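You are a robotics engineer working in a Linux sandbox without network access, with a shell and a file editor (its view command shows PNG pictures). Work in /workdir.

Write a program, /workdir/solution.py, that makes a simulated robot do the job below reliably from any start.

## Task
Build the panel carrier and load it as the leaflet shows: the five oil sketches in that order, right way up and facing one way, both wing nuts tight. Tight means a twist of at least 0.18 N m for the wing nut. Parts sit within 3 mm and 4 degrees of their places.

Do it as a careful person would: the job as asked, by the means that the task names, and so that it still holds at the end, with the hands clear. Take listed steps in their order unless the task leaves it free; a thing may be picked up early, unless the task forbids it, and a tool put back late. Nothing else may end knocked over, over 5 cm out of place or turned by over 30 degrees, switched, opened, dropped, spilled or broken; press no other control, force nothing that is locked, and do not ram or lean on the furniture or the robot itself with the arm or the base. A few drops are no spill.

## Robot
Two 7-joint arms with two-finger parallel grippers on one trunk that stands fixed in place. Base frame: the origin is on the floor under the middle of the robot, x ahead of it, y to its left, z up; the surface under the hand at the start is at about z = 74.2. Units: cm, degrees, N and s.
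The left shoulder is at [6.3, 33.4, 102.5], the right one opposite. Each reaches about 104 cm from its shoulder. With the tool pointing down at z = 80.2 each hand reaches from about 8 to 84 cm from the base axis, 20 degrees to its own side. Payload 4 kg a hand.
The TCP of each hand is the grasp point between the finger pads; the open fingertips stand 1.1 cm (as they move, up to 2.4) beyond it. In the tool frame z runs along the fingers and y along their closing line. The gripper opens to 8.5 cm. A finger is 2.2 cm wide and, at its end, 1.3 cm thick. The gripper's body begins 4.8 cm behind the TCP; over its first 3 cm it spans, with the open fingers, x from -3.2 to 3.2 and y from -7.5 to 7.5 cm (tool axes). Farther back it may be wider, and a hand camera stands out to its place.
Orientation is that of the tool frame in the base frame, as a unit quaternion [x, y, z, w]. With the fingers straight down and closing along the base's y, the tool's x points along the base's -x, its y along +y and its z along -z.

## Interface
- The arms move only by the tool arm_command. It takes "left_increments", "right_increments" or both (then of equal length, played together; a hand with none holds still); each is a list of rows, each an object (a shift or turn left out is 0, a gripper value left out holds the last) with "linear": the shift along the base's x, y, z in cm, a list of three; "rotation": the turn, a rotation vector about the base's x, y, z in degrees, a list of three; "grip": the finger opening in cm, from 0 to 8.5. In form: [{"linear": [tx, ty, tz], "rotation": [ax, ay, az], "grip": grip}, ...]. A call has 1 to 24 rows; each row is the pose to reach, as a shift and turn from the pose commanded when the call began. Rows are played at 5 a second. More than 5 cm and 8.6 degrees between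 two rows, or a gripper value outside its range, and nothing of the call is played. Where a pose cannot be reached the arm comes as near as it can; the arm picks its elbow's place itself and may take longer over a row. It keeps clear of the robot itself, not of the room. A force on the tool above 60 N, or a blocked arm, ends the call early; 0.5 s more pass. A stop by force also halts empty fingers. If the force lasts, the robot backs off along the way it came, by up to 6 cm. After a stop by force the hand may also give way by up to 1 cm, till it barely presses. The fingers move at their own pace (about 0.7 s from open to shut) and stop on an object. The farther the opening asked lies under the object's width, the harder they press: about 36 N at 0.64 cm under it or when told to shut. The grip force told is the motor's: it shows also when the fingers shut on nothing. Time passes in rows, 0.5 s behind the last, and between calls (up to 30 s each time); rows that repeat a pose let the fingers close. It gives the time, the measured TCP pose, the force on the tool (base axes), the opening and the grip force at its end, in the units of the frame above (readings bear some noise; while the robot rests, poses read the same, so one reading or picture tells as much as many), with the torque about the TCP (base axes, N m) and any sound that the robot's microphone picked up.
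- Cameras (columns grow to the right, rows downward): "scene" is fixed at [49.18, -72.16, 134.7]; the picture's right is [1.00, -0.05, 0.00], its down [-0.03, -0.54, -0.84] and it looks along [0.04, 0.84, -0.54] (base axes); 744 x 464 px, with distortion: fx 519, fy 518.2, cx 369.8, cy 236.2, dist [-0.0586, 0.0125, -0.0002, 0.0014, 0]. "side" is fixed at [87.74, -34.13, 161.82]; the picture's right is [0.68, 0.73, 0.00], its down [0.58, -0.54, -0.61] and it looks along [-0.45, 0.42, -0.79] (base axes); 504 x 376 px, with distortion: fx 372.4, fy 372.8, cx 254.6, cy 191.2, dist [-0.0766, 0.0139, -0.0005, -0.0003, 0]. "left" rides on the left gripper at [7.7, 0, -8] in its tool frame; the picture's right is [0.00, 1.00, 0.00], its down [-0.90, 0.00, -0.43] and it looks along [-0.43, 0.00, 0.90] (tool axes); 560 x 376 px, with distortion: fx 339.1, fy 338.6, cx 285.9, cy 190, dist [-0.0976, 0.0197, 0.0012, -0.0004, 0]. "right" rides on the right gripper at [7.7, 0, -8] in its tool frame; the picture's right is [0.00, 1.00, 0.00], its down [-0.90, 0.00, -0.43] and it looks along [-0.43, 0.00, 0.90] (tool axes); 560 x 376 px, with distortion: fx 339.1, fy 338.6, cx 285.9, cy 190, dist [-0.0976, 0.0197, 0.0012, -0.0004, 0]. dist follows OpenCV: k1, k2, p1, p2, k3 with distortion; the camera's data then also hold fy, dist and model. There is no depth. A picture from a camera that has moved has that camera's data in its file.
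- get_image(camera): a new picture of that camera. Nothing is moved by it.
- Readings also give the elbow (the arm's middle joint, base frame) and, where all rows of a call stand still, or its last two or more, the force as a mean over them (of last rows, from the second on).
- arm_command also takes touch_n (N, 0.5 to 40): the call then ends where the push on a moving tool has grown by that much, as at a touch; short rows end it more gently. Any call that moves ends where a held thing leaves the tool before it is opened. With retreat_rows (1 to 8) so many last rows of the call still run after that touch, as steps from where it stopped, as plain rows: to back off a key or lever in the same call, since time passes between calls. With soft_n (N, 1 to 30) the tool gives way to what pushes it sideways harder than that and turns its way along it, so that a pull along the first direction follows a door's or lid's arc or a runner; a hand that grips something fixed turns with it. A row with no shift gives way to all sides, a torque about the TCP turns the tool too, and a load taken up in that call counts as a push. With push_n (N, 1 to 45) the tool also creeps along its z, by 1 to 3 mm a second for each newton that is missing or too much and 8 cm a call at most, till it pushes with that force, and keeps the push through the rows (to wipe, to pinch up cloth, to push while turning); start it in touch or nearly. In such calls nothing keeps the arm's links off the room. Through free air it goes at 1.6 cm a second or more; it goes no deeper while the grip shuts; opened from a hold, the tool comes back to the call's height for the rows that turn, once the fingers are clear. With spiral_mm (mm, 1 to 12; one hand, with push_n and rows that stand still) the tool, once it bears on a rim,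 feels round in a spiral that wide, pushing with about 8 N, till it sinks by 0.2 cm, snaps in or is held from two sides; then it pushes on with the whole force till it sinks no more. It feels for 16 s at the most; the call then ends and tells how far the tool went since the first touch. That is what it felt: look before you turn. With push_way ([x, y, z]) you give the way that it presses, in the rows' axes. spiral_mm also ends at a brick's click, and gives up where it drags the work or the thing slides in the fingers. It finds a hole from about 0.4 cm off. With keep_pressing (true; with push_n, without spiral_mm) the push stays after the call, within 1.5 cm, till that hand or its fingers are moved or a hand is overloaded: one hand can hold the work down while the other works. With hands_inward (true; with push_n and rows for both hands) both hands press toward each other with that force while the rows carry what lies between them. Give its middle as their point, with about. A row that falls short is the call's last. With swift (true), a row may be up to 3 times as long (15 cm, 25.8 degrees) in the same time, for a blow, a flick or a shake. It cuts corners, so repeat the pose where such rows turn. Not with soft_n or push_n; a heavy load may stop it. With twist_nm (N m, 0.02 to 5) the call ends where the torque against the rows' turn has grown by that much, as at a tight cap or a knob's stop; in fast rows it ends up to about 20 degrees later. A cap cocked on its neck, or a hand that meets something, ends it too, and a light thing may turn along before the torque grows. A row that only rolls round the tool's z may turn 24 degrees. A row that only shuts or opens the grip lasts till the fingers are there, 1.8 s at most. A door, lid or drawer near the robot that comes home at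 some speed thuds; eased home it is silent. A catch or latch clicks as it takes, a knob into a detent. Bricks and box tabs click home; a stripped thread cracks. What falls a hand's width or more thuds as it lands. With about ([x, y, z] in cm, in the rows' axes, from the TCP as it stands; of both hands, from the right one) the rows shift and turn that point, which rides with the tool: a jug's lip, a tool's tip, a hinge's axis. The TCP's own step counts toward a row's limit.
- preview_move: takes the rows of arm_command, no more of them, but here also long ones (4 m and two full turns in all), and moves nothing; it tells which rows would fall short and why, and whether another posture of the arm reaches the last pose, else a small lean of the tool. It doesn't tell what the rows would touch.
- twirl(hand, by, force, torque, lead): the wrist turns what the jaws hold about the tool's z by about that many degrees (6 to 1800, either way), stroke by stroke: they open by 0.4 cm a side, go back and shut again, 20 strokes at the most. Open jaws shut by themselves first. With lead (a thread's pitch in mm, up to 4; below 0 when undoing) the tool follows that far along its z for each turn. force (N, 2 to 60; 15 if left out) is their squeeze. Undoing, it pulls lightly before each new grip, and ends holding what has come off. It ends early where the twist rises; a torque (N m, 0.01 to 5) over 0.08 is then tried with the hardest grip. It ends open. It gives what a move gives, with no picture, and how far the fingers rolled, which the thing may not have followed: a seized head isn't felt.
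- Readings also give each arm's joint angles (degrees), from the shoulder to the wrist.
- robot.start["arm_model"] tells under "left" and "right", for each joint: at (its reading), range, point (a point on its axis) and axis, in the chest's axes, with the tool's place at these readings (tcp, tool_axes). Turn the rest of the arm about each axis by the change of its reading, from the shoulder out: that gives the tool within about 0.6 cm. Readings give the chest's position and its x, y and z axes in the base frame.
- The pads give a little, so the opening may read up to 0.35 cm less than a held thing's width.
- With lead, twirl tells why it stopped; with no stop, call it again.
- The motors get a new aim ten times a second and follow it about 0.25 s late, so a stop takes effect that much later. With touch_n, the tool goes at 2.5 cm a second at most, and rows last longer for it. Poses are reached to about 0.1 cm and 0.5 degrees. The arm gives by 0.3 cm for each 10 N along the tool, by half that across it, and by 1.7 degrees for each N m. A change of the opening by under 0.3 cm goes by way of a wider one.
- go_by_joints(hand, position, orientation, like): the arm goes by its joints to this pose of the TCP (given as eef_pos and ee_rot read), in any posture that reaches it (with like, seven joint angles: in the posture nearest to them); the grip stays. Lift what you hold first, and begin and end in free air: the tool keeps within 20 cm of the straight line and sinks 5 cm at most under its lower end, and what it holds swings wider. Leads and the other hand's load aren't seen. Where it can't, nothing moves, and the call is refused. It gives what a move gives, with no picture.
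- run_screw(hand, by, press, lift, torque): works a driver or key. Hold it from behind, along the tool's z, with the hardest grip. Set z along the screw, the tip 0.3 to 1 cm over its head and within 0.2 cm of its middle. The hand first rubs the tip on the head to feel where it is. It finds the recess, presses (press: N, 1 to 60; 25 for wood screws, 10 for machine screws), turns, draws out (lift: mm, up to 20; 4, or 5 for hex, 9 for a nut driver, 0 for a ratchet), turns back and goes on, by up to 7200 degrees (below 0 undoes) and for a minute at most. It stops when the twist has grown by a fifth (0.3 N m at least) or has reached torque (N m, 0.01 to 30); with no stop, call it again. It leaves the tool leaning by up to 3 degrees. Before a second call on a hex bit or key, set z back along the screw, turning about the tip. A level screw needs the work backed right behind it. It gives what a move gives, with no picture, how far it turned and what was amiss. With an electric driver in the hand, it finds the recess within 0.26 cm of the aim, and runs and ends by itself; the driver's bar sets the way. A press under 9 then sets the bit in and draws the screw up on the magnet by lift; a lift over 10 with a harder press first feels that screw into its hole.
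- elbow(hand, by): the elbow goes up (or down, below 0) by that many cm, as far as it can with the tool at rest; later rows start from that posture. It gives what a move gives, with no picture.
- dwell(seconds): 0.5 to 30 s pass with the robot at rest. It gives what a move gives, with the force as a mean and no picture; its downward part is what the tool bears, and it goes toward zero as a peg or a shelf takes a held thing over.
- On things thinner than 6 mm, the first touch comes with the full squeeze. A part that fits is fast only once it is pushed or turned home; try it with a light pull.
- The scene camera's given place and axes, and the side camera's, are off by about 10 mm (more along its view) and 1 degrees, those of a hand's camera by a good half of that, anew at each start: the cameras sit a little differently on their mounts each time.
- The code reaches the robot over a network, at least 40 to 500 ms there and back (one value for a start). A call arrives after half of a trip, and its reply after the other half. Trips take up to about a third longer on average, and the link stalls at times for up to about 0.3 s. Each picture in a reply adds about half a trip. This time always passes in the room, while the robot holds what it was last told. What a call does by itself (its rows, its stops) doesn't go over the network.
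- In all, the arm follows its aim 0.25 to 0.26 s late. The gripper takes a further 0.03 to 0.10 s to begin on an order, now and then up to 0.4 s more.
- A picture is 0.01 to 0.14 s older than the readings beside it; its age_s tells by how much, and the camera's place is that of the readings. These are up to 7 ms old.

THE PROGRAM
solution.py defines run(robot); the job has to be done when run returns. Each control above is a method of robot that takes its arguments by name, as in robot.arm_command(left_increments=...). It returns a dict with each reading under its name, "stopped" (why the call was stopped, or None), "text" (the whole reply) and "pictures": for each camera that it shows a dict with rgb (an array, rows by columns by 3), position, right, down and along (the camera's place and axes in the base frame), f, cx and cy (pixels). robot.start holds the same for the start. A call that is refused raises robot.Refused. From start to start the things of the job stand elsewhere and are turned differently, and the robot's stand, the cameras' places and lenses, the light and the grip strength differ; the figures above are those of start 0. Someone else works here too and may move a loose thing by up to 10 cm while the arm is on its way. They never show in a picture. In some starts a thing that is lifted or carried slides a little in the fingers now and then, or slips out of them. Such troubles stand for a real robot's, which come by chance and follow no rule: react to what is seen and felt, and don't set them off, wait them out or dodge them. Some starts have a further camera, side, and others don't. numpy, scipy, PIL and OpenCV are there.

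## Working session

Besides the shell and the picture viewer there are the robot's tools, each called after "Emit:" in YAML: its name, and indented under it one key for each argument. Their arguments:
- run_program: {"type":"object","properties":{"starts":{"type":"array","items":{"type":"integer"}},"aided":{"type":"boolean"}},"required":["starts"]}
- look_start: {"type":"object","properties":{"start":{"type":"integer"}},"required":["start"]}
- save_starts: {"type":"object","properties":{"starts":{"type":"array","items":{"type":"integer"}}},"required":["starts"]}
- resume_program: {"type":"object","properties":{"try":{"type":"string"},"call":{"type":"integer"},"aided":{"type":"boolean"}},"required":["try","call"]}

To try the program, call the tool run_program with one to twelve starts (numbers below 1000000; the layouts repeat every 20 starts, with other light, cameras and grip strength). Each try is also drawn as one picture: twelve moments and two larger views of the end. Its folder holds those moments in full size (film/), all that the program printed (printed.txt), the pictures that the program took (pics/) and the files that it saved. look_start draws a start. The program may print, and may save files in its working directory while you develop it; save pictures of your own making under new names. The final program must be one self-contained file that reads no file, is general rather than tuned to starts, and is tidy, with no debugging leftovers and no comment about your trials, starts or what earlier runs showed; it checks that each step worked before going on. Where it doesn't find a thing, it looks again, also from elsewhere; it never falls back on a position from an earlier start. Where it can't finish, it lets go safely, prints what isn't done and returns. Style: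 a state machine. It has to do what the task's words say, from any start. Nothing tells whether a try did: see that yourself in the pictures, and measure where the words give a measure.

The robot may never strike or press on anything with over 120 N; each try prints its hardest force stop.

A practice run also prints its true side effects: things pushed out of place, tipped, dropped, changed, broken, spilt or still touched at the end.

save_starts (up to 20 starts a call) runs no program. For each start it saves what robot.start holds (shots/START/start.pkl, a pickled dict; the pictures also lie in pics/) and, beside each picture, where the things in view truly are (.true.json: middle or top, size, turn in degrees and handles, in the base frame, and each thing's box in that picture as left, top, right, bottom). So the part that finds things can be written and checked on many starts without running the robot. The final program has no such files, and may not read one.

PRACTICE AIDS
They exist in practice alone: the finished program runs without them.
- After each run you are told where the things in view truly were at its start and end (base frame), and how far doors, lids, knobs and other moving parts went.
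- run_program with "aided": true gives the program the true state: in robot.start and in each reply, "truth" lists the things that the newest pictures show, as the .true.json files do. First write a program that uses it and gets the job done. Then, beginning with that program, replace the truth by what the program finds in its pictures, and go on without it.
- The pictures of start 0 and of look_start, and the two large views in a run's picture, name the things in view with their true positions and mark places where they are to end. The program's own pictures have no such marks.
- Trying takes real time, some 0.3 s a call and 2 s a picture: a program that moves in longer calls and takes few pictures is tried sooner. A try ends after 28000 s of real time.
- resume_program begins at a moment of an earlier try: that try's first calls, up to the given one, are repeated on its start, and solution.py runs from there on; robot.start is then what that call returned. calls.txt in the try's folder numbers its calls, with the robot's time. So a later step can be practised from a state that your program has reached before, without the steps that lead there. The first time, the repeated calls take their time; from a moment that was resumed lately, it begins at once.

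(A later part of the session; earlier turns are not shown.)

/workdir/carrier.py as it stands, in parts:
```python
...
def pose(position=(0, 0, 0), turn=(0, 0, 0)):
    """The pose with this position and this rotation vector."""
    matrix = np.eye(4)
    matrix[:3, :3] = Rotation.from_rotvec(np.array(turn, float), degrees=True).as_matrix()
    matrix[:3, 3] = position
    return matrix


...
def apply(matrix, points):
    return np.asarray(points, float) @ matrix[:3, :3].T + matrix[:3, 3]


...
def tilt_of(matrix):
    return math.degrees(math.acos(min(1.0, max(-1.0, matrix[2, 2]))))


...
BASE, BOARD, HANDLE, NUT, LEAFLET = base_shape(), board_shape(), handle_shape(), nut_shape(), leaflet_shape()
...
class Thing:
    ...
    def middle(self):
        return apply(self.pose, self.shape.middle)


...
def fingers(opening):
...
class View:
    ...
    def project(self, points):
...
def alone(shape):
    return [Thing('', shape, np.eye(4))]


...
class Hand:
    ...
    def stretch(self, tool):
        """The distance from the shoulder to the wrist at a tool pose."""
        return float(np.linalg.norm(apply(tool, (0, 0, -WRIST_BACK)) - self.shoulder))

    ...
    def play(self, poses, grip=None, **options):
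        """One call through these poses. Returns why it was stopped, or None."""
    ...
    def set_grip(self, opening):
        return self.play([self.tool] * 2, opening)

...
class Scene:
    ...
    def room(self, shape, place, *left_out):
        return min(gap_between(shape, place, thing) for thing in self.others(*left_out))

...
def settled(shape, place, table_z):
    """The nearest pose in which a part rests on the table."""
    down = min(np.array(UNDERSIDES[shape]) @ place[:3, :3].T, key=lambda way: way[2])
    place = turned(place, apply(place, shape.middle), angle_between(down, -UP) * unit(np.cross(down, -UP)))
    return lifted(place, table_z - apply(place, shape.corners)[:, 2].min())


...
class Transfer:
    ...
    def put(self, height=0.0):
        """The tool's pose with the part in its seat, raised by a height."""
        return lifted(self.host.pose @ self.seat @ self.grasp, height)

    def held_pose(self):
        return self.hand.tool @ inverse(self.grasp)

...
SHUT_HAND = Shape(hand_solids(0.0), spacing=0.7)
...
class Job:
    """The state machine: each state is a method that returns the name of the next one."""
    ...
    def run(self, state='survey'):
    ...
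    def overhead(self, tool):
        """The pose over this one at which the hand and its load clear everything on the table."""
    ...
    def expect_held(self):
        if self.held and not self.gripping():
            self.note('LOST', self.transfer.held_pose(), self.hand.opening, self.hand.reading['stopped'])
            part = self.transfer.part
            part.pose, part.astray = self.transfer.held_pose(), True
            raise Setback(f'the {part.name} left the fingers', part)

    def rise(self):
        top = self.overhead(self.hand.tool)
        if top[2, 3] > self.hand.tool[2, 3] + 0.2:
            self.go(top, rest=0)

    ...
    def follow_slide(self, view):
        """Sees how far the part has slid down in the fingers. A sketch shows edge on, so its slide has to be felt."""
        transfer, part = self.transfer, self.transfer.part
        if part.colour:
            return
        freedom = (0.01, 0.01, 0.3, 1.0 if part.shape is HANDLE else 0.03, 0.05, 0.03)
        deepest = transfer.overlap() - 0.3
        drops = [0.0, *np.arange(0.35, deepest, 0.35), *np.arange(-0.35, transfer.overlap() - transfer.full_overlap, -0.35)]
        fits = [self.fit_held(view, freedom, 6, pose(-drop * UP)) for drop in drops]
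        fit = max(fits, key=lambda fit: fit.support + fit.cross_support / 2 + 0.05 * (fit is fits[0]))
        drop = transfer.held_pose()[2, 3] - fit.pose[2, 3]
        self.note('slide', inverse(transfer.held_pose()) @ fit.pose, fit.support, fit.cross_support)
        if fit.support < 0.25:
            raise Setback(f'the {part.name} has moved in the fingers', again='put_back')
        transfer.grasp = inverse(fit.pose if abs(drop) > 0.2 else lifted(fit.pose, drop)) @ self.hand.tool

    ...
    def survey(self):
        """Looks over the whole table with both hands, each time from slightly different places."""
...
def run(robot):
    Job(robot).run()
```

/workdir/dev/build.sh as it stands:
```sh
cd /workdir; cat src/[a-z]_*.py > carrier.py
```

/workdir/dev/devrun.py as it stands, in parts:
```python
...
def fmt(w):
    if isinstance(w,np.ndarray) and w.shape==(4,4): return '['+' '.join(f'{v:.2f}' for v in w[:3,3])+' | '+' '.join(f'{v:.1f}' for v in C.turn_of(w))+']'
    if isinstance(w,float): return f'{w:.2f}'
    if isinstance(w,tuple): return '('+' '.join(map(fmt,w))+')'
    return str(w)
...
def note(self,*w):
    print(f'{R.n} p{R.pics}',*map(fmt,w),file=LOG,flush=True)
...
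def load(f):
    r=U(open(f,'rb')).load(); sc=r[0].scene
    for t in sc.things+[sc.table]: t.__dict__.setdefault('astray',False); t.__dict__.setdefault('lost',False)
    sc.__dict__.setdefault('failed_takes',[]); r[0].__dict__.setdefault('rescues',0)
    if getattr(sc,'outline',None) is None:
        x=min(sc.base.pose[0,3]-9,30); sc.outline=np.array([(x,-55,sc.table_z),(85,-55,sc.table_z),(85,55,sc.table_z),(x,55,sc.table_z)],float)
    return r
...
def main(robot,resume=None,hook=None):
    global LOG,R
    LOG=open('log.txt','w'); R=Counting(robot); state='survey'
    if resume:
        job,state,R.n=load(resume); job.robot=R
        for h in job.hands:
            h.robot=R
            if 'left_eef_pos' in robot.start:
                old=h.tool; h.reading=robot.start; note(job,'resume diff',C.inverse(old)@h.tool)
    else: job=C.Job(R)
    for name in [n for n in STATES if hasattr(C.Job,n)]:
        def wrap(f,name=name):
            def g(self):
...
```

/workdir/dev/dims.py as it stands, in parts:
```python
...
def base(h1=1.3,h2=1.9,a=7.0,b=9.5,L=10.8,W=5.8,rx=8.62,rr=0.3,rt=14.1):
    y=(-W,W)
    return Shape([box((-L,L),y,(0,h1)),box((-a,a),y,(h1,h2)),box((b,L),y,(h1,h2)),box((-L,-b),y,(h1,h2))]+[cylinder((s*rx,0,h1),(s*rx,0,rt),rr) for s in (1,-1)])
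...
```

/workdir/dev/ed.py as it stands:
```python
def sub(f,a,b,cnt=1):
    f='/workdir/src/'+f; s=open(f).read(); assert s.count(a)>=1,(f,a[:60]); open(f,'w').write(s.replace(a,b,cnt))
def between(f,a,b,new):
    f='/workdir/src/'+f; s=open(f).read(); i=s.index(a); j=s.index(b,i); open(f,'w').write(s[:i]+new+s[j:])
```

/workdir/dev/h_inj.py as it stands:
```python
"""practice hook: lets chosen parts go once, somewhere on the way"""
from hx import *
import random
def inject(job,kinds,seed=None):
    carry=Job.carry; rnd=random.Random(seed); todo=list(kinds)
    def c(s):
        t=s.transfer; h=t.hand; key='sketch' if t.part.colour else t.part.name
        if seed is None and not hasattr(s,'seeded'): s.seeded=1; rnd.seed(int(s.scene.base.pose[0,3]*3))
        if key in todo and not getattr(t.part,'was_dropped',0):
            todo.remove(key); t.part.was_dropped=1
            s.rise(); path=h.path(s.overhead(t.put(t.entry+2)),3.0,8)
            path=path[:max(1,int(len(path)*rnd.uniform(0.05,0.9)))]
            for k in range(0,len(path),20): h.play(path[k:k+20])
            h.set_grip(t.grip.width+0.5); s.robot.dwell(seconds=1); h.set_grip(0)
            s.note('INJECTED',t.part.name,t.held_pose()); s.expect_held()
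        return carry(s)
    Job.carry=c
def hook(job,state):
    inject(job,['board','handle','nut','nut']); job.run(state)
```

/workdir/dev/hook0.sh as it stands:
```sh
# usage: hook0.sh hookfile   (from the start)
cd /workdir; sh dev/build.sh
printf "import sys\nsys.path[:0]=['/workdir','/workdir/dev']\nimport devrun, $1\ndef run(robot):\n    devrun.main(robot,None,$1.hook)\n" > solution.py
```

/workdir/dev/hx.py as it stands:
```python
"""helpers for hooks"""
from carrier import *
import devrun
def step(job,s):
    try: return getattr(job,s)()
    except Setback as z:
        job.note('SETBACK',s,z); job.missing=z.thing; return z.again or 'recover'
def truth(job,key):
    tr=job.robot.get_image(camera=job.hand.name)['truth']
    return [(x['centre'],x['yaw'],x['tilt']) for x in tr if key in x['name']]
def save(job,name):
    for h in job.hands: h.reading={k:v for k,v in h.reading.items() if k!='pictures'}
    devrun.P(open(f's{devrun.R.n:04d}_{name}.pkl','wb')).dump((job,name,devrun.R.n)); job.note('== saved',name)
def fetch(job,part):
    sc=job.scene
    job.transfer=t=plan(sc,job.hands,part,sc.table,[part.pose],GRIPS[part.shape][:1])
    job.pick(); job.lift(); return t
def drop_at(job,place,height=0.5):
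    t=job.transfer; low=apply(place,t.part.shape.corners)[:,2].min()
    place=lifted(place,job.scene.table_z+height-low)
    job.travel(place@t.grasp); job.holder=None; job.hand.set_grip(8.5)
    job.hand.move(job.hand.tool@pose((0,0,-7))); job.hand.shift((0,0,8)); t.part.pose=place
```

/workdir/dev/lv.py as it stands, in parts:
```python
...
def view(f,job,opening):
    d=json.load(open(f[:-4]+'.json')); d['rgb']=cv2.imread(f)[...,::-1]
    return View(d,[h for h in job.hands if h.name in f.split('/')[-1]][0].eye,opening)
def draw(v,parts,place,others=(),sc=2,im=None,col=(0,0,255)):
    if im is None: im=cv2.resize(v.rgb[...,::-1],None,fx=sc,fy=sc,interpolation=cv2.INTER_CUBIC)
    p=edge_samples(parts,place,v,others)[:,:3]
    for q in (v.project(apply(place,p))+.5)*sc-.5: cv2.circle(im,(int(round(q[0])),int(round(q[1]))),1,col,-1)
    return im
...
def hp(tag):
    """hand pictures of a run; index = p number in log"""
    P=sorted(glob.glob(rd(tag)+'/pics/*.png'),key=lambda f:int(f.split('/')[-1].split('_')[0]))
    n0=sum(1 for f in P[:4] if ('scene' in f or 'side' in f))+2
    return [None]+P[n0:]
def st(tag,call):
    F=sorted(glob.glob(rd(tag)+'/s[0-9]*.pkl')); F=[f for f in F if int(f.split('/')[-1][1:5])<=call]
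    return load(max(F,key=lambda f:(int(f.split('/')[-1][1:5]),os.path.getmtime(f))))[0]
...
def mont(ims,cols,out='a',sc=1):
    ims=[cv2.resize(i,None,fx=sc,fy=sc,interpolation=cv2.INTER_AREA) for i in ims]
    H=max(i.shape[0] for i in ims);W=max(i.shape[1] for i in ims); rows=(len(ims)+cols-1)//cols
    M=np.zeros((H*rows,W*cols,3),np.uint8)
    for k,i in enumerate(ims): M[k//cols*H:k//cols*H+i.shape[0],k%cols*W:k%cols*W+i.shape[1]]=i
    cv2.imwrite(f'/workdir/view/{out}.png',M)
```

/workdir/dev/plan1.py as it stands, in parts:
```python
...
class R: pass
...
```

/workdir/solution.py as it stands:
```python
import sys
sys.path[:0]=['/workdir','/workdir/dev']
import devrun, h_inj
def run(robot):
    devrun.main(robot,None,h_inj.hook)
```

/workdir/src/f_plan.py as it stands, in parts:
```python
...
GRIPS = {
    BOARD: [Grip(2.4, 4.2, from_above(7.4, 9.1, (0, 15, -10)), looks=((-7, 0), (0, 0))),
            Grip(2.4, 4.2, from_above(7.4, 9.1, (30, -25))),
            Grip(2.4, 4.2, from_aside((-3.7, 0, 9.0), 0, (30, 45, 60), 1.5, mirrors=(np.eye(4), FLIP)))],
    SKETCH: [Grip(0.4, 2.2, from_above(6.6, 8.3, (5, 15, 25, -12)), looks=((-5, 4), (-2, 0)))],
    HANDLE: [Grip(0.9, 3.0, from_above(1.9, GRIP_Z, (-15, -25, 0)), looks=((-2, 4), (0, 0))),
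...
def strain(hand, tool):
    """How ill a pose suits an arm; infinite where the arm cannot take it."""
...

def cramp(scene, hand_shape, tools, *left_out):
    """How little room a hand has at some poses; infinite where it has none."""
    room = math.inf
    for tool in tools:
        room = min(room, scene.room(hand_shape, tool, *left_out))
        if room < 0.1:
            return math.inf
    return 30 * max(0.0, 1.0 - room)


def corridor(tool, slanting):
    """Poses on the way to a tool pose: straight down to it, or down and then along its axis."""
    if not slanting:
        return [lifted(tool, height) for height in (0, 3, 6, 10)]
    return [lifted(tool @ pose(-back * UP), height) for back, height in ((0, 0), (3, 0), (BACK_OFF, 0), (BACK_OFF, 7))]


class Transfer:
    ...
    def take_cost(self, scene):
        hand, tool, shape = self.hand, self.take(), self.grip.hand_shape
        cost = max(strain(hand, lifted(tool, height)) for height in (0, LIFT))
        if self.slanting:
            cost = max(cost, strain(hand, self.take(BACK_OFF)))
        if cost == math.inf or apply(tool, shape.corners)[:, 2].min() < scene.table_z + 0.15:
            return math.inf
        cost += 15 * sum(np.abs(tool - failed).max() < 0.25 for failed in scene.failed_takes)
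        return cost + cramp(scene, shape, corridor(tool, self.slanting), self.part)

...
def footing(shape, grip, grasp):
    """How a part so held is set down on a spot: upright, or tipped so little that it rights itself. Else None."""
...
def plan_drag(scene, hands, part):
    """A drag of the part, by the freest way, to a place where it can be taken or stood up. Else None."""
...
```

```bash
cd /workdir/dev; python - <<'EOF'
from ed import *
sub('f_plan.py',"apply(tool, shape.corners)[:, 2].min() < scene.table_z + 0.15:","apply(tool, shape.corners)[:, 2].min() < scene.table_z - 0.1:")
EOF
sh build.sh; cat > u3.py <<'EOF'
from lv import *
import time
job=st('052_start13',408); sc=job.scene; nut=[n for n in sc.nuts if n.astray][0]; print(fmt(nut.pose))
for k,g in enumerate(GRIPS[NUT]):
    out=[]
    for gr,c in g.grasps:
        t=nut.pose@gr
        out.append((round(sc.room(g.hand_shape,t,nut),2),round(180-tilt_of(t)),round(min(strain(h,t) for h in job.hands),1),footing(NUT,g,gr) is not None))
    print(k,sorted(out,reverse=True)[:5])
place=settled(NUT,pose((50,20,75),(117,0,0)),74.2)
for k,g in enumerate(GRIPS[NUT]):
    print(k,sorted([(round(apply(place@gr,g.hand_shape.corners)[:,2].min()-74.2,2),round(180-tilt_of(place@gr)),footing(NUT,g,gr) is not None) for gr,c in g.grasps],reverse=True)[:8:2])
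job=st('052_start9',420); sc=job.scene; th=sc.handle; th.pose=pose((65.09,13.58,75.92),(80.5,84.2,61.6)); th.astray=True; th.lost=False
g=GRIPS[HANDLE][2]
for gr,c in g.grasps:
    t=th.pose@gr
    if tilt_of(t)>100: print(round(sc.room(g.hand_shape,t,th),2),round(apply(t,g.hand_shape.corners)[:,2].min()-74.2,2),round(180-tilt_of(t)),[round(strain(h,t),1) for h in job.hands],[round(h.stretch(t),1) for h in job.hands])
t=time.time(); d=plan_drag(sc,job.hands,th); print(d and fmt(d.goal),time.time()-t)
EOF
python u3.py
```

```text
[36.09 2.66 85.42 | 58.0 6.8 11.2]
0 [(np.float64(-0.17), 58, 1.6, True), (np.float64(-0.17), 58, 0.0, True)]
1 [(np.float64(-0.16), 63, inf, True), (np.float64(-0.16), 63, 0.0, True), (np.float64(-0.17), 63, 1.2, True), (np.float64(-0.17), 63, 0.0, True), (np.float64(-0.17), 60, 2.0, True)]
2 [(np.float64(-0.57), 13, 0.0, True), (np.float64(-0.57), 13, 0.0, True), (np.float64(-0.77), 28, 0.0, True), (np.float64(-0.77), 28, 0.0, True), (np.float64(-0.82), 43, 0.3, True)]
3 [(np.float64(-0.19), 78, inf, True), (np.float64(-0.19), 78, inf, True), (np.float64(-0.2), 78, 0.9, True), (np.float64(-0.2), 78, 0.0, True), (np.float64(-0.3), 68, 0.7, True)]
4 [(np.float64(-0.17), 12, 0.0, True), (np.float64(-0.17), 12, 0.0, True), (np.float64(-0.85), 146, inf, False), (np.float64(-1.29), 152, inf, True), (np.float64(-1.29), 152, inf, False)]
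5 [(np.float64(0.05), 2, 0.0, True), (np.float64(0.05), 2, 0.0, True), (np.float64(-0.04), 18, 0.0, True), (np.float64(-0.04), 18, 0.0, True), (np.float64(-0.17), 38, 0.1, True)]
0 [(np.float64(-21.09), 118, True)]
1 [(np.float64(-19.29), 114, True), (np.float64(-19.29), 114, True), (np.float64(-20.78), 117, True), (np.float64(-20.78), 117, True)]
2 [(np.float64(-1.7), 73, True), (np.float64(-7.67), 73, True), (np.float64(-12.25), 103, True), (np.float64(-20.82), 118, True)]
3 [(np.float64(-9.81), 98, True), (np.float64(-12.12), 98, True), (np.float64(-15.96), 108, True), (np.float64(-15.96), 108, True)]
4 [(np.float64(0.12), 24, True), (np.float64(0.1), 30, True), (np.float64(0.04), 48, True), (np.float64(-34.02), 148, True)]
5 [(np.float64(-0.3), 38, True), (np.float64(-0.52), 58, True), (np.float64(-4.32), 58, True), (np.float64(-9.25), 98, True)]
-3.22 -0.15 48 [inf, inf] [96.7, 89.2]
-5.32 -1.6 48 [inf, inf] [96.7, 89.2]
-5.25 -1.61 48 [inf, inf] [100.7, 86.8]
-3.51 -0.16 48 [inf, inf] [100.7, 86.8]
4.86 0.17 20 [inf, inf] [84.7, 76.6]
-1.07 0.17 20 [inf, inf] [84.7, 76.6]
-1.69 0.17 20 [inf, inf] [89.3, 73.9]
4.05 0.17 20 [inf, inf] [89.3, 73.9]
[58.79 19.88 75.93 | 80.5 84.2 61.6] 5.432851791381836
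```

```bash
cd /workdir/dev; python - <<'EOF'
from ed import *
between('f_plan.py',"def cramp(","def corridor",'''def cramp(scene, hand_shape, tools, *left_out, least=0.2):
    """How little room a hand has at some poses; infinite where it has less than the least."""
    room = math.inf
    for tool in tools:
        room = min(room, scene.room(hand_shape, tool, *left_out))
        if room < least:
            return math.inf
    return 30 * max(0.0, 1.0 - room)


''')
sub('f_plan.py',"corridor(tool, self.slanting), self.part)","corridor(tool, self.slanting), self.part, least=0 if self.part.astray else 0.2)")
s=open('devrun.py').read()
s=s.replace("        job,state,R.n=load(resume); job.robot=R","        job,state,R.n=min((load(f) for f in resume.split(',')),key=lambda e:sum(np.linalg.norm(h.tool[:3,3]-robot.start.get(h.name+'_eef_pos',h.tool[:3,3])) for h in e[0].hands)); job.robot=R")
open('devrun.py','w').write(s)
EOF
cat > h_r3.py <<'EOF'
from h_inj import *
def hook(job,state):
    job.surveys=1; job.setbacks=0
    inject(job,['nut','nut']); job.run(state)
EOF
ls ../runs/052_start9/s04*.pkl ../runs/052_start13/s040*.pkl; sh hook.sh /workdir/runs/052_start9/s0419_search.pkl,/workdir/runs/052_start13/s0408_choose.pkl h_r3;  (timeout 900 sh -c "python t8.py nut 0 1 2 3 4 5 6 7 8 9; python t8.py unut 0 1 2 3 4 5 6 7;  python t8.py uboard 0 1 2 3 4 5 6 7" > /tmp/b.txt 2>&1 &)
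```

```text
../runs/052_start13/s0400_search.pkl
../runs/052_start13/s0408_choose.pkl
../runs/052_start13/s0408_pick.pkl
../runs/052_start13/s0408_rescue.pkl
../runs/052_start9/s0411_lift.pkl
../runs/052_start9/s0417_recover.pkl
../runs/052_start9/s0419_search.pkl
```

Emit:
resume_program:
  try: "052_start9"
  call: 419
  aided: true

```text
start 9: the program ran to its end; ended at 1360 s after 86 calls; force stops 0; side effects: sketch yellow on the floor; picture: runs/053_start9/film.png
truly, at the start (base frame, cm): carrier base middle [44.8, -2.8, 81.3], turned -85.0 degrees; grooved end board middle [52.7, 23.2, 79.6], turned 83.0 degrees; grooved end board middle [41.1, 32.4, 79.6], turned -101.0 degrees; purple oil sketch middle [46.9, -29.3, 79.8], turned -91.0 degrees; blue oil sketch middle [58.1, -29.5, 79.8], turned -91.0 degrees; green oil sketch middle [41.3, -29.2, 79.8], turned -91.0 degrees; yellow oil sketch middle [63.7, -29.6, 79.8], turned -91.0 degrees; red oil sketch middle [52.5, -29.4, 79.8], turned -91.0 degrees; carrying handle middle [67.0, 17.3, 76.7], turned 92.0 degrees; wing nut middle [57.8, 5.0, 75.3], turned -108.0 degrees; wing nut middle [60.3, -2.1, 75.3], turned 50.0 degrees; slotted drying stand middle [52.5, -29.4, 75.4], turned -91.0 degrees
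truly, at the end (base frame, cm): carrier base middle [45.2, -1.8, 81.3], turned -79.0 degrees; grooved end board middle [50.3, 23.4, 75.4], turned -98.0 degrees; grooved end board middle [46.9, -9.8, 81.0], turned -79.0 degrees; purple oil sketch middle [56.7, 8.1, 76.3], turned 15.0 degrees; blue oil sketch middle [57.6, -29.5, 79.8], turned -91.0 degrees; green oil sketch middle [40.8, -29.2, 79.8], turned -91.0 degrees; yellow oil sketch middle [26.7, -6.7, 2.8], turned -106.0 degrees; red oil sketch middle [40.5, -3.1, 81.0], turned -86.0 degrees; carrying handle middle [66.4, 13.4, 75.2], turned 116.0 degrees; wing nut middle [60.3, -2.1, 75.3], turned 50.0 degrees; leaflet middle [85.8, 7.5, 87.5], turned -83.0 degrees
search: the nut was not found nearby
survey: the base was not found
survey: the base was not found
dev stop
```

Emit:
resume_program:
  try: "052_start13"
  call: 408
  aided: true

```text
start 13: the program ran to its end; ended at 1463 s after 108 calls; force stops 0; side effects: none; picture: runs/054_start13/film.png
truly, at the start (base frame, cm): carrier base middle [36.2, 5.3, 81.3], turned -167.0 degrees; grooved end board middle [39.7, 18.9, 79.6], turned 92.0 degrees; grooved end board middle [33.9, 42.9, 79.6], turned -67.0 degrees; purple oil sketch middle [38.6, -17.2, 79.8], turned -110.0 degrees; blue oil sketch middle [49.1, -21.1, 79.8], turned -110.0 degrees; green oil sketch middle [33.4, -15.3, 79.8], turned -110.0 degrees; yellow oil sketch middle [54.4, -23.1, 79.8], turned -110.0 degrees; red oil sketch middle [43.9, -19.2, 79.8], turned -110.0 degrees; carrying handle middle [47.4, 37.9, 76.7], turned 98.0 degrees; wing nut middle [51.8, 0.9, 75.3], turned 26.0 degrees; wing nut middle [58.2, 0.6, 75.3], turned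 143.0 degrees; slotted drying stand middle [43.9, -19.2, 75.4], turned -110.0 degrees; leaflet middle [74.7, 8.0, 87.5], turned -85.0 degrees
truly, at the end (base frame, cm): carrier base middle [37.4, 5.3, 81.3], turned -169.0 degrees; grooved end board middle [39.3, 22.8, 75.4], turned -104.0 degrees; grooved end board middle [29.4, 3.8, 81.0], turned -169.0 degrees; purple oil sketch middle [38.6, -17.2, 79.8], turned -110.0 degrees; blue oil sketch middle [49.1, -21.1, 79.8], turned -110.0 degrees; green oil sketch middle [33.4, -15.3, 79.8], turned -110.0 degrees; yellow oil sketch middle [54.4, -23.0, 79.8], turned -110.0 degrees; red oil sketch middle [43.9, -19.2, 79.8], turned -110.0 degrees; carrying handle middle [47.0, 37.9, 76.7], turned 98.0 degrees; wing nut middle [51.8, 0.9, 75.3], turned 26.0 degrees; wing nut middle [58.2, 0.7, 75.3], turned 143.0 degrees
pick: the nut is not where it was
carry: the carrier is not where it was
search: the carrier was not found nearby
search: the carrier was not found nearby
search: the carrier was not found nearby
search: the carrier was not found nearby
search: the carrier was not found nearby
search: the carrier was not found nearby
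search: the carrier was not found nearby
search: the carrier was not found nearby
search: the carrier was not found nearby
Not done: nut not fitted, nut not fitted
```

```bash
cd /workdir/dev; cat /tmp/b.txt; cat > h_cyc.py <<'EOF'
"""practice hook: lets a part go on each carry, and has it recovered, again and again"""
from hx import *
import random, time, carrier
LIMIT=720
def hook(job,state,kinds=('nut','handle','nut')):
    job.survey(); sc=job.scene; rnd=random.Random(int(sc.base.pose[0,3]*3)); t0=time.time()
    cur=[0]; parts={'nut':sc.nuts[:1],'handle':[sc.handle],'board':sc.boards[:1]}
    carrier.next_parts=lambda s: parts[kinds[cur[0]//2%len(kinds)]]
    def carry(s):
        t=s.transfer; h=t.hand; cur[0]+=1; s.setbacks=s.rescues=0
        if cur[0]%2==0:
            s.note('RECOVERED',t.part.name); return 'put_back'
        s.rise(); path=h.path(s.overhead(t.put(t.entry+2)),3.0,8)
        path=path[:max(1,int(len(path)*rnd.uniform(0.05,0.5)))]
        for k in range(0,len(path),20): h.play(path[k:k+20])
        h.set_grip(t.grip.width+0.5); s.robot.dwell(seconds=1); h.set_grip(0)
        s.note('INJECTED',t.part.name,t.held_pose(),truth(s,t.part.name)); s.expect_held()
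    Job.carry=carry
    for name in('choose','recover'):
        def w(f): return lambda s: None if time.time()-t0>LIMIT else f(s)
        setattr(Job,name,w(getattr(Job,name)))
    job.run('choose')
EOF
sh hook0.sh h_cyc
```

```text
0 [53.  5.] room5.0 relay g4 r c8 d1 3s
1 [53.  3.] room0.5 drag l 16st dep0.7 to [57.  8.] 11s | relay g4 r c13 d1 2s
2 [49. 11.] room5.0 relay g4 l c6 d1 1s
3 [57.  7.] room5.0 relay g4 l c23 d2 3s
4 [52. 14.] room1.9 relay g4 l c9 d4 5s
5 [ 46. -12.] room2.9 relay g4 l c33 d12 5s
6 [ 40. -18.] room0.9 relay g4 l c29 d5 2s
7 [56.  5.] room1.9 drag l 13st dep0.0 to [60.  3.] 16s | relay g4 r c13 d1 1s
8 [63. -9.] room0.7 drag r 13st dep0.7 to [65. -5.] 7s | relay g4 r c7 d8 15s
9 [66.  7.] room4.0 relay g4 l c7 d1 1s
0 [53.  5.] room5.0 fit
1 [53.  3.] room0.5 relay g1 l c14 d4 7s
2 [49. 11.] room5.0 fit
3 [57.  7.] room5.0 fit
4 [52. 14.] room2.9 relay g5 l c11 d3 14s
5 [ 46. -12.] room3.0 fit
6 [ 40. -12.] room0.2 NONE 6s
7 [56.  5.] room1.9 relay g3 l c5 d3 11s
0 [39. 40.] room5.0 fit
1 [46. 12.] room0.1 fit
2 [30.  5.] room2.4 fit
3 [53. 16.] room5.0 fit
4 [42. 19.] room5.0 fit
5 [41. 31.] room5.0 fit
6 [29.  8.] room5.0 fit
7 [26. 19.] room5.0 fit
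```

Emit:
run_program:
  starts: [11,12]
  aided: true

```text
start 11: the program ran to its end; ended at 282 s after 104 calls; force stops 0; side effects: none; picture: runs/055_start11/film.png
truly, at the start (base frame, cm): carrier base middle [51.4, -9.1, 81.3], turned -66.0 degrees; grooved end board middle [54.8, 16.9, 79.6], turned 80.0 degrees; grooved end board middle [47.1, 23.3, 79.6], turned -92.0 degrees; purple oil sketch middle [50.6, -30.6, 79.8], turned -90.0 degrees; blue oil sketch middle [61.8, -30.5, 79.8], turned -90.0 degrees; green oil sketch middle [45.0, -30.6, 79.8], turned -90.0 degrees; yellow oil sketch middle [67.4, -30.5, 79.8], turned -90.0 degrees; red oil sketch middle [56.2, -30.6, 79.8], turned -90.0 degrees; carrying handle middle [50.0, 30.6, 76.7], turned 11.0 degrees; wing nut middle [71.2, 3.3, 75.3], turned -7.0 degrees; wing nut middle [65.4, -5.5, 75.3], turned -63.0 degrees; slotted drying stand middle [56.2, -30.6, 75.4], turned -90.0 degrees
truly, at the end (base frame, cm): carrier base middle [51.4, -9.1, 81.3], turned -66.0 degrees; grooved end board middle [54.8, 16.9, 79.6], turned 80.0 degrees; grooved end board middle [47.1, 23.3, 79.6], turned -92.0 degrees; purple oil sketch middle [50.6, -30.6, 79.8], turned -90.0 degrees; blue oil sketch middle [61.8, -30.5, 79.8], turned -90.0 degrees; green oil sketch middle [45.0, -30.6, 79.8], turned -90.0 degrees; yellow oil sketch middle [67.4, -30.5, 79.8], turned -90.0 degrees; red oil sketch middle [56.2, -30.6, 79.8], turned -90.0 degrees; carrying handle middle [50.0, 30.6, 76.7], turned 11.0 degrees; wing nut middle [73.3, -6.8, 75.3], turned 107.0 degrees; wing nut middle [65.4, -5.5, 75.3], turned -63.0 degrees; leaflet middle [91.2, -7.8, 87.5], turned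 -84.0 degrees; slotted drying stand middle [56.2, -30.6, 75.4], turned -90.0 degrees
carry: the nut left the fingers
rescue: no way was found to get at the nut
rescue: no way was found to get at the nut

start 12: the program ran to its end; ended at 815 s after 317 calls; force stops 0; side effects: none; picture: runs/055_start12/film.png
truly, at the start (base frame, cm): carrier base middle [32.1, -5.1, 81.3], turned -178.0 degrees; grooved end board middle [29.9, 10.7, 79.6], turned 66.0 degrees; grooved end board middle [27.1, 25.9, 79.6], turned -62.0 degrees; purple oil sketch middle [39.2, -36.5, 79.8], turned -74.0 degrees; blue oil sketch middle [50.0, -33.5, 79.8], turned -74.0 degrees; green oil sketch middle [33.8, -38.0, 79.8], turned -74.0 degrees; yellow oil sketch middle [55.4, -32.0, 79.8], turned -74.0 degrees; red oil sketch middle [44.6, -35.0, 79.8], turned -74.0 degrees; carrying handle middle [42.7, 15.4, 76.7], turned -92.0 degrees; wing nut middle [49.7, 4.7, 75.3], turned 134.0 degrees; wing nut middle [34.3, -18.5, 75.3], turned 82.0 degrees; leaflet middle [67.9, 13.9, 87.5], turned -99.0 degrees; slotted drying stand middle [44.6, -35.0, 75.4], turned -74.0 degrees
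truly, at the end (base frame, cm): carrier base middle [32.1, -5.0, 81.3], turned -177.0 degrees; grooved end board middle [29.9, 10.7, 79.6], turned 66.0 degrees; grooved end board middle [27.1, 25.9, 79.6], turned -62.0 degrees; purple oil sketch middle [39.2, -36.5, 79.8], turned -74.0 degrees; blue oil sketch middle [50.0, -33.5, 79.8], turned -74.0 degrees; green oil sketch middle [33.8, -38.0, 79.8], turned -74.0 degrees; yellow oil sketch middle [55.4, -32.0, 79.8], turned -74.0 degrees; red oil sketch middle [44.6, -35.0, 79.8], turned -74.0 degrees; carrying handle middle [48.9, 25.0, 76.7], turned -162.0 degrees; wing nut middle [49.9, 5.3, 75.3], turned 105.0 degrees; wing nut middle [36.2, -12.0, 75.0], turned -38.0 degrees; slotted drying stand middle [44.6, -35.0, 75.4], turned -74.0 degrees
carry: the nut left the fingers
carry: the handle left the fingers
pick: the handle is not where it was
pick: the handle is not where it was
carry: the nut left the fingers
```

```bash
cd /workdir; for r in 055_start11 055_start12; do grep -E "INJ|RECOV|SETB|search|hunt|drag |hoist |transfer|gripped|loose|FELL|Trace|Error|== (surv|end|resc)" runs/$r/log.txt | grep -v "== search" | cut -c1-210; echo; done
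```

```text
0 p0 == survey t=0 real=0
30 p14 == rescue t=56 real=87
30 p14 transfer nut left [71.34 3.36 74.19 | 0.0 0.0 172.5] [71.60 5.40 74.19 | 0.0 0.0 60.0] [0.95 0.67 3.71 | 158.1 49.8 -42.4] 5.40
34 p15 loose nut [-0.01 0.00 0.00 | 0.0 0.0 -0.2] 0.59 0.52
38 p16 loose nut [-0.05 -0.04 0.00 | 0.0 0.0 -0.5] 0.57 0.56
38 p16 loose nut [0.04 0.03 0.00 | 0.0 0.0 0.3] 0.57 0.55
41 p16 gripped None 0.38 29.90 [0.08 0.01 -0.12 | -0.0 -0.1 -0.1]
59 p20 hunt nut (0.53 0.78  23) (-0.12 0.45  101) (0.52 0.77  22) (0.06 0.40  109) (0.51 0.70  30) (-0.13 0.44  100) (-0.17 0.40  96) (0.53 0.82  2) (0.13 0.52  129) (0.04 0.47  129) (0.52 0.82 R 0) (-0.02 0.46
59 p20 search nut [71.61 5.40 74.19 | 0.0 0.0 96.1] [71.61  5.4  75.31]  
59 p20 transfer nut left [71.61 5.40 74.19 | 0.0 0.0 96.1] [-8.62 0.00 13.16 | 0.0 0.0 -50.0] [-0.00 0.00 3.53 | 0.0 180.0 0.0] 5.58
62 p21 loose nut [0.04 0.06 0.00 | 0.0 0.0 0.3] 0.74 0.72
66 p22 loose nut [0.06 -0.01 0.00 | 0.0 0.0 -0.1] 0.67 0.57
66 p22 loose nut [-0.03 0.01 0.00 | 0.0 0.0 0.1] 0.74 0.67
69 p22 gripped None 0.38 29.60 [-0.01 -0.05 -0.12 | -0.2 0.3 -0.1]
77 p24 INJECTED nut [69.80 4.24 92.39 | -13.2 -2.8 111.2] [([73.3, -6.8, 75.3], 107.0, 180), ([65.4, -5.5, 75.3], -63.0, 0)]
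77 p24 SETBACK carry the nut left the fingers
87 p28 hunt nut (0.55 0.66  71) (0.15 0.40  81) (0.54 0.68  67) (0.35 0.43 R 0) (0.42 0.49 S 0)
87 p28 search nut [73.68 -7.26 76.03 | -30.9 -64.0 -64.3] [73.21 -6.35 76.48] astray far
96 p32 hunt nut (0.46 0.55  47) (0.47 0.58  19) (0.46 0.54  21) (0.52 0.73  176) (-0.02 0.41  81) (0.51 0.71 R 180) (0.49 0.46 R 0) (0.49 0.46 R 0) (0.47 0.46 S 0)
96 p32 search nut [73.45 -6.79 76.43 | 107.9 144.1 0.0] [73.45 -6.79 75.31] astray 
96 p32 == rescue t=240 real=277
96 p32 SETBACK rescue no way was found to get at the nut
104 p36 hunt nut (0.52 0.76  177) (0.45 0.55  21) (0.52 0.73  178) (-0.07 0.49  68) (0.45 0.54  46) (0.50 0.69 R 180) (0.46 0.45 R 0) (0.46 0.45 S 0)
104 p36 search nut [73.41 -6.80 76.43 | -143.8 108.3 -0.0] [73.41 -6.8  75.31] astray 
104 p36 == rescue t=282 real=558
104 p36 SETBACK rescue no way was found to get at the nut
104 p36 == end t=282 real=812

0 p0 == survey t=0 real=0
30 p14 transfer nut left [34.23 -18.46 74.18 | 0.0 0.0 82.8] [8.62 0.00 13.16 | -0.0 -0.0 -130.0] [-0.00 0.00 3.53 | 0.0 180.0 0.0] 0.39
34 p15 loose nut [0.04 0.02 0.00 | 0.0 0.0 -0.6] 0.80 0.67
38 p16 loose nut [0.03 -0.01 0.00 | 0.0 0.0 0.3] 0.66 0.51
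38 p16 loose nut [-0.02 0.00 0.00 | 0.0 0.0 -0.1] 0.74 0.61
41 p16 gripped None 0.37 23.80 [-0.16 -0.06 -0.05 | 0.2 0.4 -0.1]
49 p18 INJECTED nut [35.61 -15.76 92.22 | 0.2 -0.1 114.0] [([49.7, 4.7, 75.3], 134.0, 0), ([35.6, -15.6, 75.3], 114.0, 0)]
49 p18 SETBACK carry the nut left the fingers
61 p22 hunt nut (0.64 0.86  1) (0.08 0.41  110) (0.63 0.87 R 0) (0.02 0.41 R 118) (0.02 0.41 R 118) (0.63 0.86 R 0) (0.64 0.84 R 0) (0.63 0.87 S 0)
61 p22 search nut [35.58 -15.62 74.18 | 0.0 0.0 114.3] [ 35.58 -15.62  75.3 ]  
61 p22 transfer nut left [35.58 -15.62 74.18 | 0.0 0.0 114.3] [8.62 0.00 13.16 | -0.0 -0.0 -130.0] [-0.00 0.00 3.53 | 0.0 180.0 0.0] 0.39
66 p23 loose nut [0.01 0.02 0.00 | 0.0 0.0 0.0] 0.75 0.63
70 p24 loose nut [0.07 0.02 0.00 | 0.0 0.0 -0.2] 0.67 0.47
70 p24 loose nut [-0.04 -0.01 0.00 | 0.0 0.0 0.1] 0.71 0.54
73 p24 gripped None 0.38 22.40 [-0.02 0.00 -0.14 | -0.1 -0.2 -0.3]
75 p25 RECOVERED nut
94 p29 hunt nut (0.63 0.85  1) (0.63 0.85 R 0) (0.02 0.40 R 118) (0.63 0.85 R 0) (0.63 0.85 R 0) (0.62 0.85 S 0)
94 p29 search nut [35.50 -15.68 74.18 | 0.0 0.0 114.0] [ 35.5  -15.68  75.3 ]  
94 p29 transfer handle left [42.66 15.38 74.18 | 0.0 0.0 88.4] [0.00 0.00 12.06 | 0.0 0.0 180.0] [0.04 0.00 4.48 | -0.0 -165.0 -0.0] 0.10
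98 p30 loose handle [0.02 -0.00 0.00 | 0.0 0.0 -0.0] 0.87 0.71
102 p31 loose handle [-0.01 0.02 0.00 | 0.0 0.0 0.0] 0.86 0.67
102 p31 loose handle [0.00 -0.01 0.00 | 0.0 0.0 -0.0] 0.87 0.69
105 p31 gripped None 0.99 26.50 [0.02 0.18 0.12 | 0.1 0.0 -0.1]
113 p33 INJECTED handle [38.04 7.76 92.22 | 4.5 -2.1 124.4] [([47.8, 14.1, 75.2], -93.0, 107)]
113 p33 SETBACK carry the handle left the fingers
123 p37 hunt handle (0.70 0.56  106) (0.71 0.57 R 108) (0.71 0.56 R 108) (0.71 0.56 R 108)
123 p37 search handle [45.44 14.25 75.93 | -80.2 84.7 -62.0] [47.71 14.13 75.21] astray far
131 p41 hunt handle (0.73 0.52 R 108) (0.73 0.52 R 108) (0.73 0.52 R 108)
131 p41 search handle [45.41 14.23 75.92 | 83.8 79.3 58.1] [47.69 14.11 75.2 ] astray 
131 p41 == rescue t=303 real=325
131 p41 transfer handle left [45.41 14.23 75.92 | 83.8 79.3 58.1] [46.00 23.20 74.69 | 20.0 -0.0 0.0] [4.50 1.93 2.57 | 70.8 -70.8 68.3] 9.72
134 p42 loose handle [-0.00 -0.01 0.01 | -0.0 -0.0 0.0] 0.45 0.00
138 p43 loose handle [0.01 -0.03 -0.04 | -0.0 0.1 -0.0] 0.40 0.00
138 p43 SETBACK pick the handle is not where it was
148 p47 hunt handle (0.73 0.55  106) (0.74 0.52 R 108) (0.74 0.52 R 108) (0.74 0.52 R 108)
148 p47 search handle [45.41 14.25 75.93 | 83.8 79.3 58.1] [47.68 14.12 75.21] astray 
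148 p47 == rescue t=345 real=370
148 p47 transfer handle left [45.41 14.25 75.93 | 83.8 79.3 58.1] [46.00 23.20 74.69 | 20.0 -0.0 0.0] [4.50 1.93 2.57 | 70.8 -70.8 68.3] 9.43
151 p48 loose handle [-0.01 -0.01 -0.01 | -0.0 0.0 -0.0] 0.44 0.00
155 p49 loose handle [-0.04 -0.00 0.01 | 0.0 -0.0 0.0] 0.39 0.00
155 p49 SETBACK pick the handle is not where it was
165 p53 hunt handle (0.73 0.52 R 108) (0.73 0.52 R 108) (0.73 0.52 R 108)
165 p53 search handle [45.42 14.25 75.93 | 83.8 79.3 58.1] [47.69 14.12 75.21] astray 
165 p53 == rescue t=392 real=420
165 p53 transfer handle left [45.42 14.25 75.93 | 83.8 79.3 58.1] [46.00 23.20 74.69 | 20.0 -0.0 0.0] [4.50 1.93 2.57 | 70.8 -70.8 68.3] 9.63
168 p54 loose handle [-0.02 -0.01 0.01 | -0.0 -0.0 0.0] 0.40 0.00
172 p55 loose handle [-0.02 -0.01 -0.02 | 0.0 0.0 -0.0] 0.43 0.00
172 p55 loose handle [0.01 -0.01 0.00 | -0.0 -0.0 0.0] 0.42 0.00
175 p55 gripped None 0.98 25.80 [0.04 0.04 -0.24 | -0.3 -0.2 0.1]
192 p59 hunt handle (1.06 0.78  0) (1.06 0.78 R 0) (1.06 0.78 R 0) (1.06 0.78 R 0) (1.07 0.78 S 0)
192 p59 search handle [49.17 25.10 74.18 | 0.0 0.0 17.7] [49.17 25.1  76.57]  
192 p59 transfer handle left [49.17 25.10 74.18 | 0.0 0.0 17.7] [0.00 0.00 12.06 | 0.0 0.0 0.0] [-0.04 0.00 4.48 | 178.5 -0.0 23.5] 0.05
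195 p60 loose handle [-0.04 0.01 0.00 | 0.0 0.0 -0.0] 0.88 0.75
199 p61 loose handle [0.03 -0.04 0.00 | 0.0 0.0 0.0] 0.87 0.69
199 p61 loose handle [-0.01 0.02 0.00 | 0.0 0.0 -0.1] 0.84 0.69
202 p61 gripped None 0.96 25.50 [-0.13 -0.06 0.00 | -0.4 0.2 -0.1]
204 p62 RECOVERED handle
220 p66 hunt handle (1.04 0.77  0) (1.04 0.77  0) (1.04 0.78 R 0) (1.04 0.78 R 0) (1.04 0.77 R 0) (1.04 0.77 S 0)
220 p66 search handle [48.88 25.01 74.18 | 0.0 0.0 17.7] [48.88 25.01 76.57]  
220 p66 transfer nut left [35.50 -15.68 74.18 | 0.0 0.0 114.0] [8.62 0.00 13.16 | -0.0 -0.0 -130.0] [-0.00 0.00 3.53 | 0.0 180.0 0.0] 0.39
223 p67 loose nut [0.03 0.02 0.00 | 0.0 0.0 -0.0] 0.74 0.67
227 p68 loose nut [0.04 0.04 0.00 | 0.0 0.0 0.2] 0.63 0.48
227 p68 loose nut [-0.02 -0.02 0.00 | 0.0 0.0 0.1] 0.68 0.54
230 p68 gripped None 0.40 22.00 [-0.09 -0.05 -0.09 | 0.1 0.0 -0.0]
238 p70 INJECTED nut [36.57 -13.44 92.53 | -0.3 -0.4 137.6] [([49.9, 5.3, 75.3], 105.0, 0), ([36.0, -9.7, 76.8], -23.0, 90)]
238 p70 SETBACK carry the nut left the fingers
249 p74 hunt nut (0.79 0.73  91) (0.33 0.46  142) (0.79 0.74  91) (0.60 0.42  162)
249 p74 search nut [36.41 -8.62 76.77 | -41.9 -117.2 122.5] [35.96 -9.65 76.75] astray 
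249 p74 == rescue t=599 real=617
249 p74 == drag t=599 real=621
249 p74 drag nut left [35.96 -9.40 79.97 | -127.3 127.3 0.0] [34.56 -15.70 79.97 | -127.3 127.3 0.0] 11
266 p78 hunt nut (0.79 0.64  119) (0.35 0.52  77) (0.79 0.63 R 118) (0.79 0.63 R 118) (0.51 0.40 R 118)
266 p78 search nut [36.70 -11.30 75.40 | 112.5 -38.7 -23.5] [ 36.09 -12.09  74.88] astray 
266 p78 == rescue t=649 real=662
266 p78 == drag t=649 real=666
266 p78 drag nut left [36.09 -12.31 78.45 | 116.4 -116.4 20.5] [34.69 -16.51 78.45 | 116.4 -116.4 20.5] 8
283 p82 hunt nut (0.79 0.63  119) (0.37 0.47  79) (0.65 0.47  40) (0.79 0.62  119) (0.56 0.45  9) (0.52 0.40  131) (0.78 0.61 R 118) (0.78 0.61 R 118)
283 p82 search nut [36.68 -11.28 75.38 | 112.6 -38.4 -23.3] [ 36.07 -12.07  74.87] astray 
283 p82 == rescue t=703 real=720
283 p82 == drag t=703 real=723
283 p82 drag nut left [36.07 -12.29 78.44 | 116.4 -116.4 20.5] [34.67 -16.49 78.44 | 116.4 -116.4 20.5] 8
300 p86 hunt nut (0.79 0.68  119) (0.51 0.47  115) (0.79 0.65 R 118) (0.79 0.65 R 118)
300 p86 search nut [36.70 -11.34 75.39 | 112.4 -39.2 -23.8] [ 36.08 -12.12  74.87] astray 
300 p86 == rescue t=758 real=773
300 p86 == drag t=758 real=778
300 p86 drag nut left [36.08 -12.33 78.44 | 116.4 -116.4 20.5] [34.68 -16.53 78.44 | 116.4 -116.4 20.5] 8
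317 p90 hunt nut (0.78 0.68  114) (0.58 0.43  10) (0.78 0.63 R 118) (0.78 0.63 R 118) (0.45 0.47 R 118) (0.78 0.63 R 118)
317 p90 search nut [36.80 -11.24 75.40 | 111.8 -41.3 -25.0] [ 36.15 -12.    74.88] astray 
317 p90 == end t=814 real=835
```

```bash
cd /workdir/dev; grep -E "dragged" ../runs/055_start12/log.txt | cut -c1-200; python - <<'EOF'
from lv import *
P=hp('055_start12'); job=st('055_start12',266); sc=job.scene; d=job.manoeuvre; nut=d.part
tips=apply(d.tools[0],np.vstack(fingers(0)[::3])); print(tips[np.argsort(tips[:,2])[:8]])
c=apply(nut.pose,NUT.corners); print(c[np.argsort(-c[:,2])[:4]], sc.room(SHUT_HAND,d.tools[0],nut), sc.room(NUT,nut.pose,nut))
ims=[]
for k in (75,76,77,78):
    v=view(P[k],job,0); q=v.project(nut.middle[None])[0].astype(int); im=draw(v,alone(NUT),nut.pose,sc=5)
    ims.append(cv2.getRectSubPix(im,(400,400),(float(q[0]*5),float(q[1]*5))))
job=st('055_start11',104); P=hp('055_start11'); nut=job.scene.nuts[0]
for k in (33,34,35,36):
    v=view(P[k],job,0); q=v.project(nut.middle[None])[0].astype(int); im=draw(v,alone(NUT),nut.pose,sc=5)
    ims.append(cv2.getRectSubPix(im,(400,400),(float(q[0]*5),float(q[1]*5))))
mont(ims,4,sc=0.8)
EOF
```

```text
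254 p74 dragged fell short [34.53 -15.69 77.53 | -127.1 127.3 -0.5] [-0.42 -0.09 -0.34]
271 p78 dragged fell short [34.90 -16.38 76.79 | 116.5 -116.5 20.5] [1.36 4.21 8.87]
288 p82 dragged fell short [34.80 -16.31 76.80 | 116.4 -116.8 20.7] [-0.38  3.76  7.44]
305 p86 dragged fell short [35.03 -16.39 76.80 | 117.1 -116.1 20.5] [1.84 4.5  8.02]
[[ 36.09 -12.09  75.84]
 [ 37.44 -12.09  75.84]
 [ 34.74 -12.09  75.84]
 [ 36.09 -12.09  75.84]
 [ 36.09 -14.15  76.59]
 [ 34.74 -14.15  76.59]
 [ 37.44 -14.15  76.59]
 [ 36.09 -14.15  76.59]]
[[ 36.45 -11.61  76.15]
 [ 36.67 -11.76  76.12]
 [ 36.26 -11.44  76.12]
 [ 36.89 -11.86  76.01]] 0.9343082420018245 -0.004301237928185486
```

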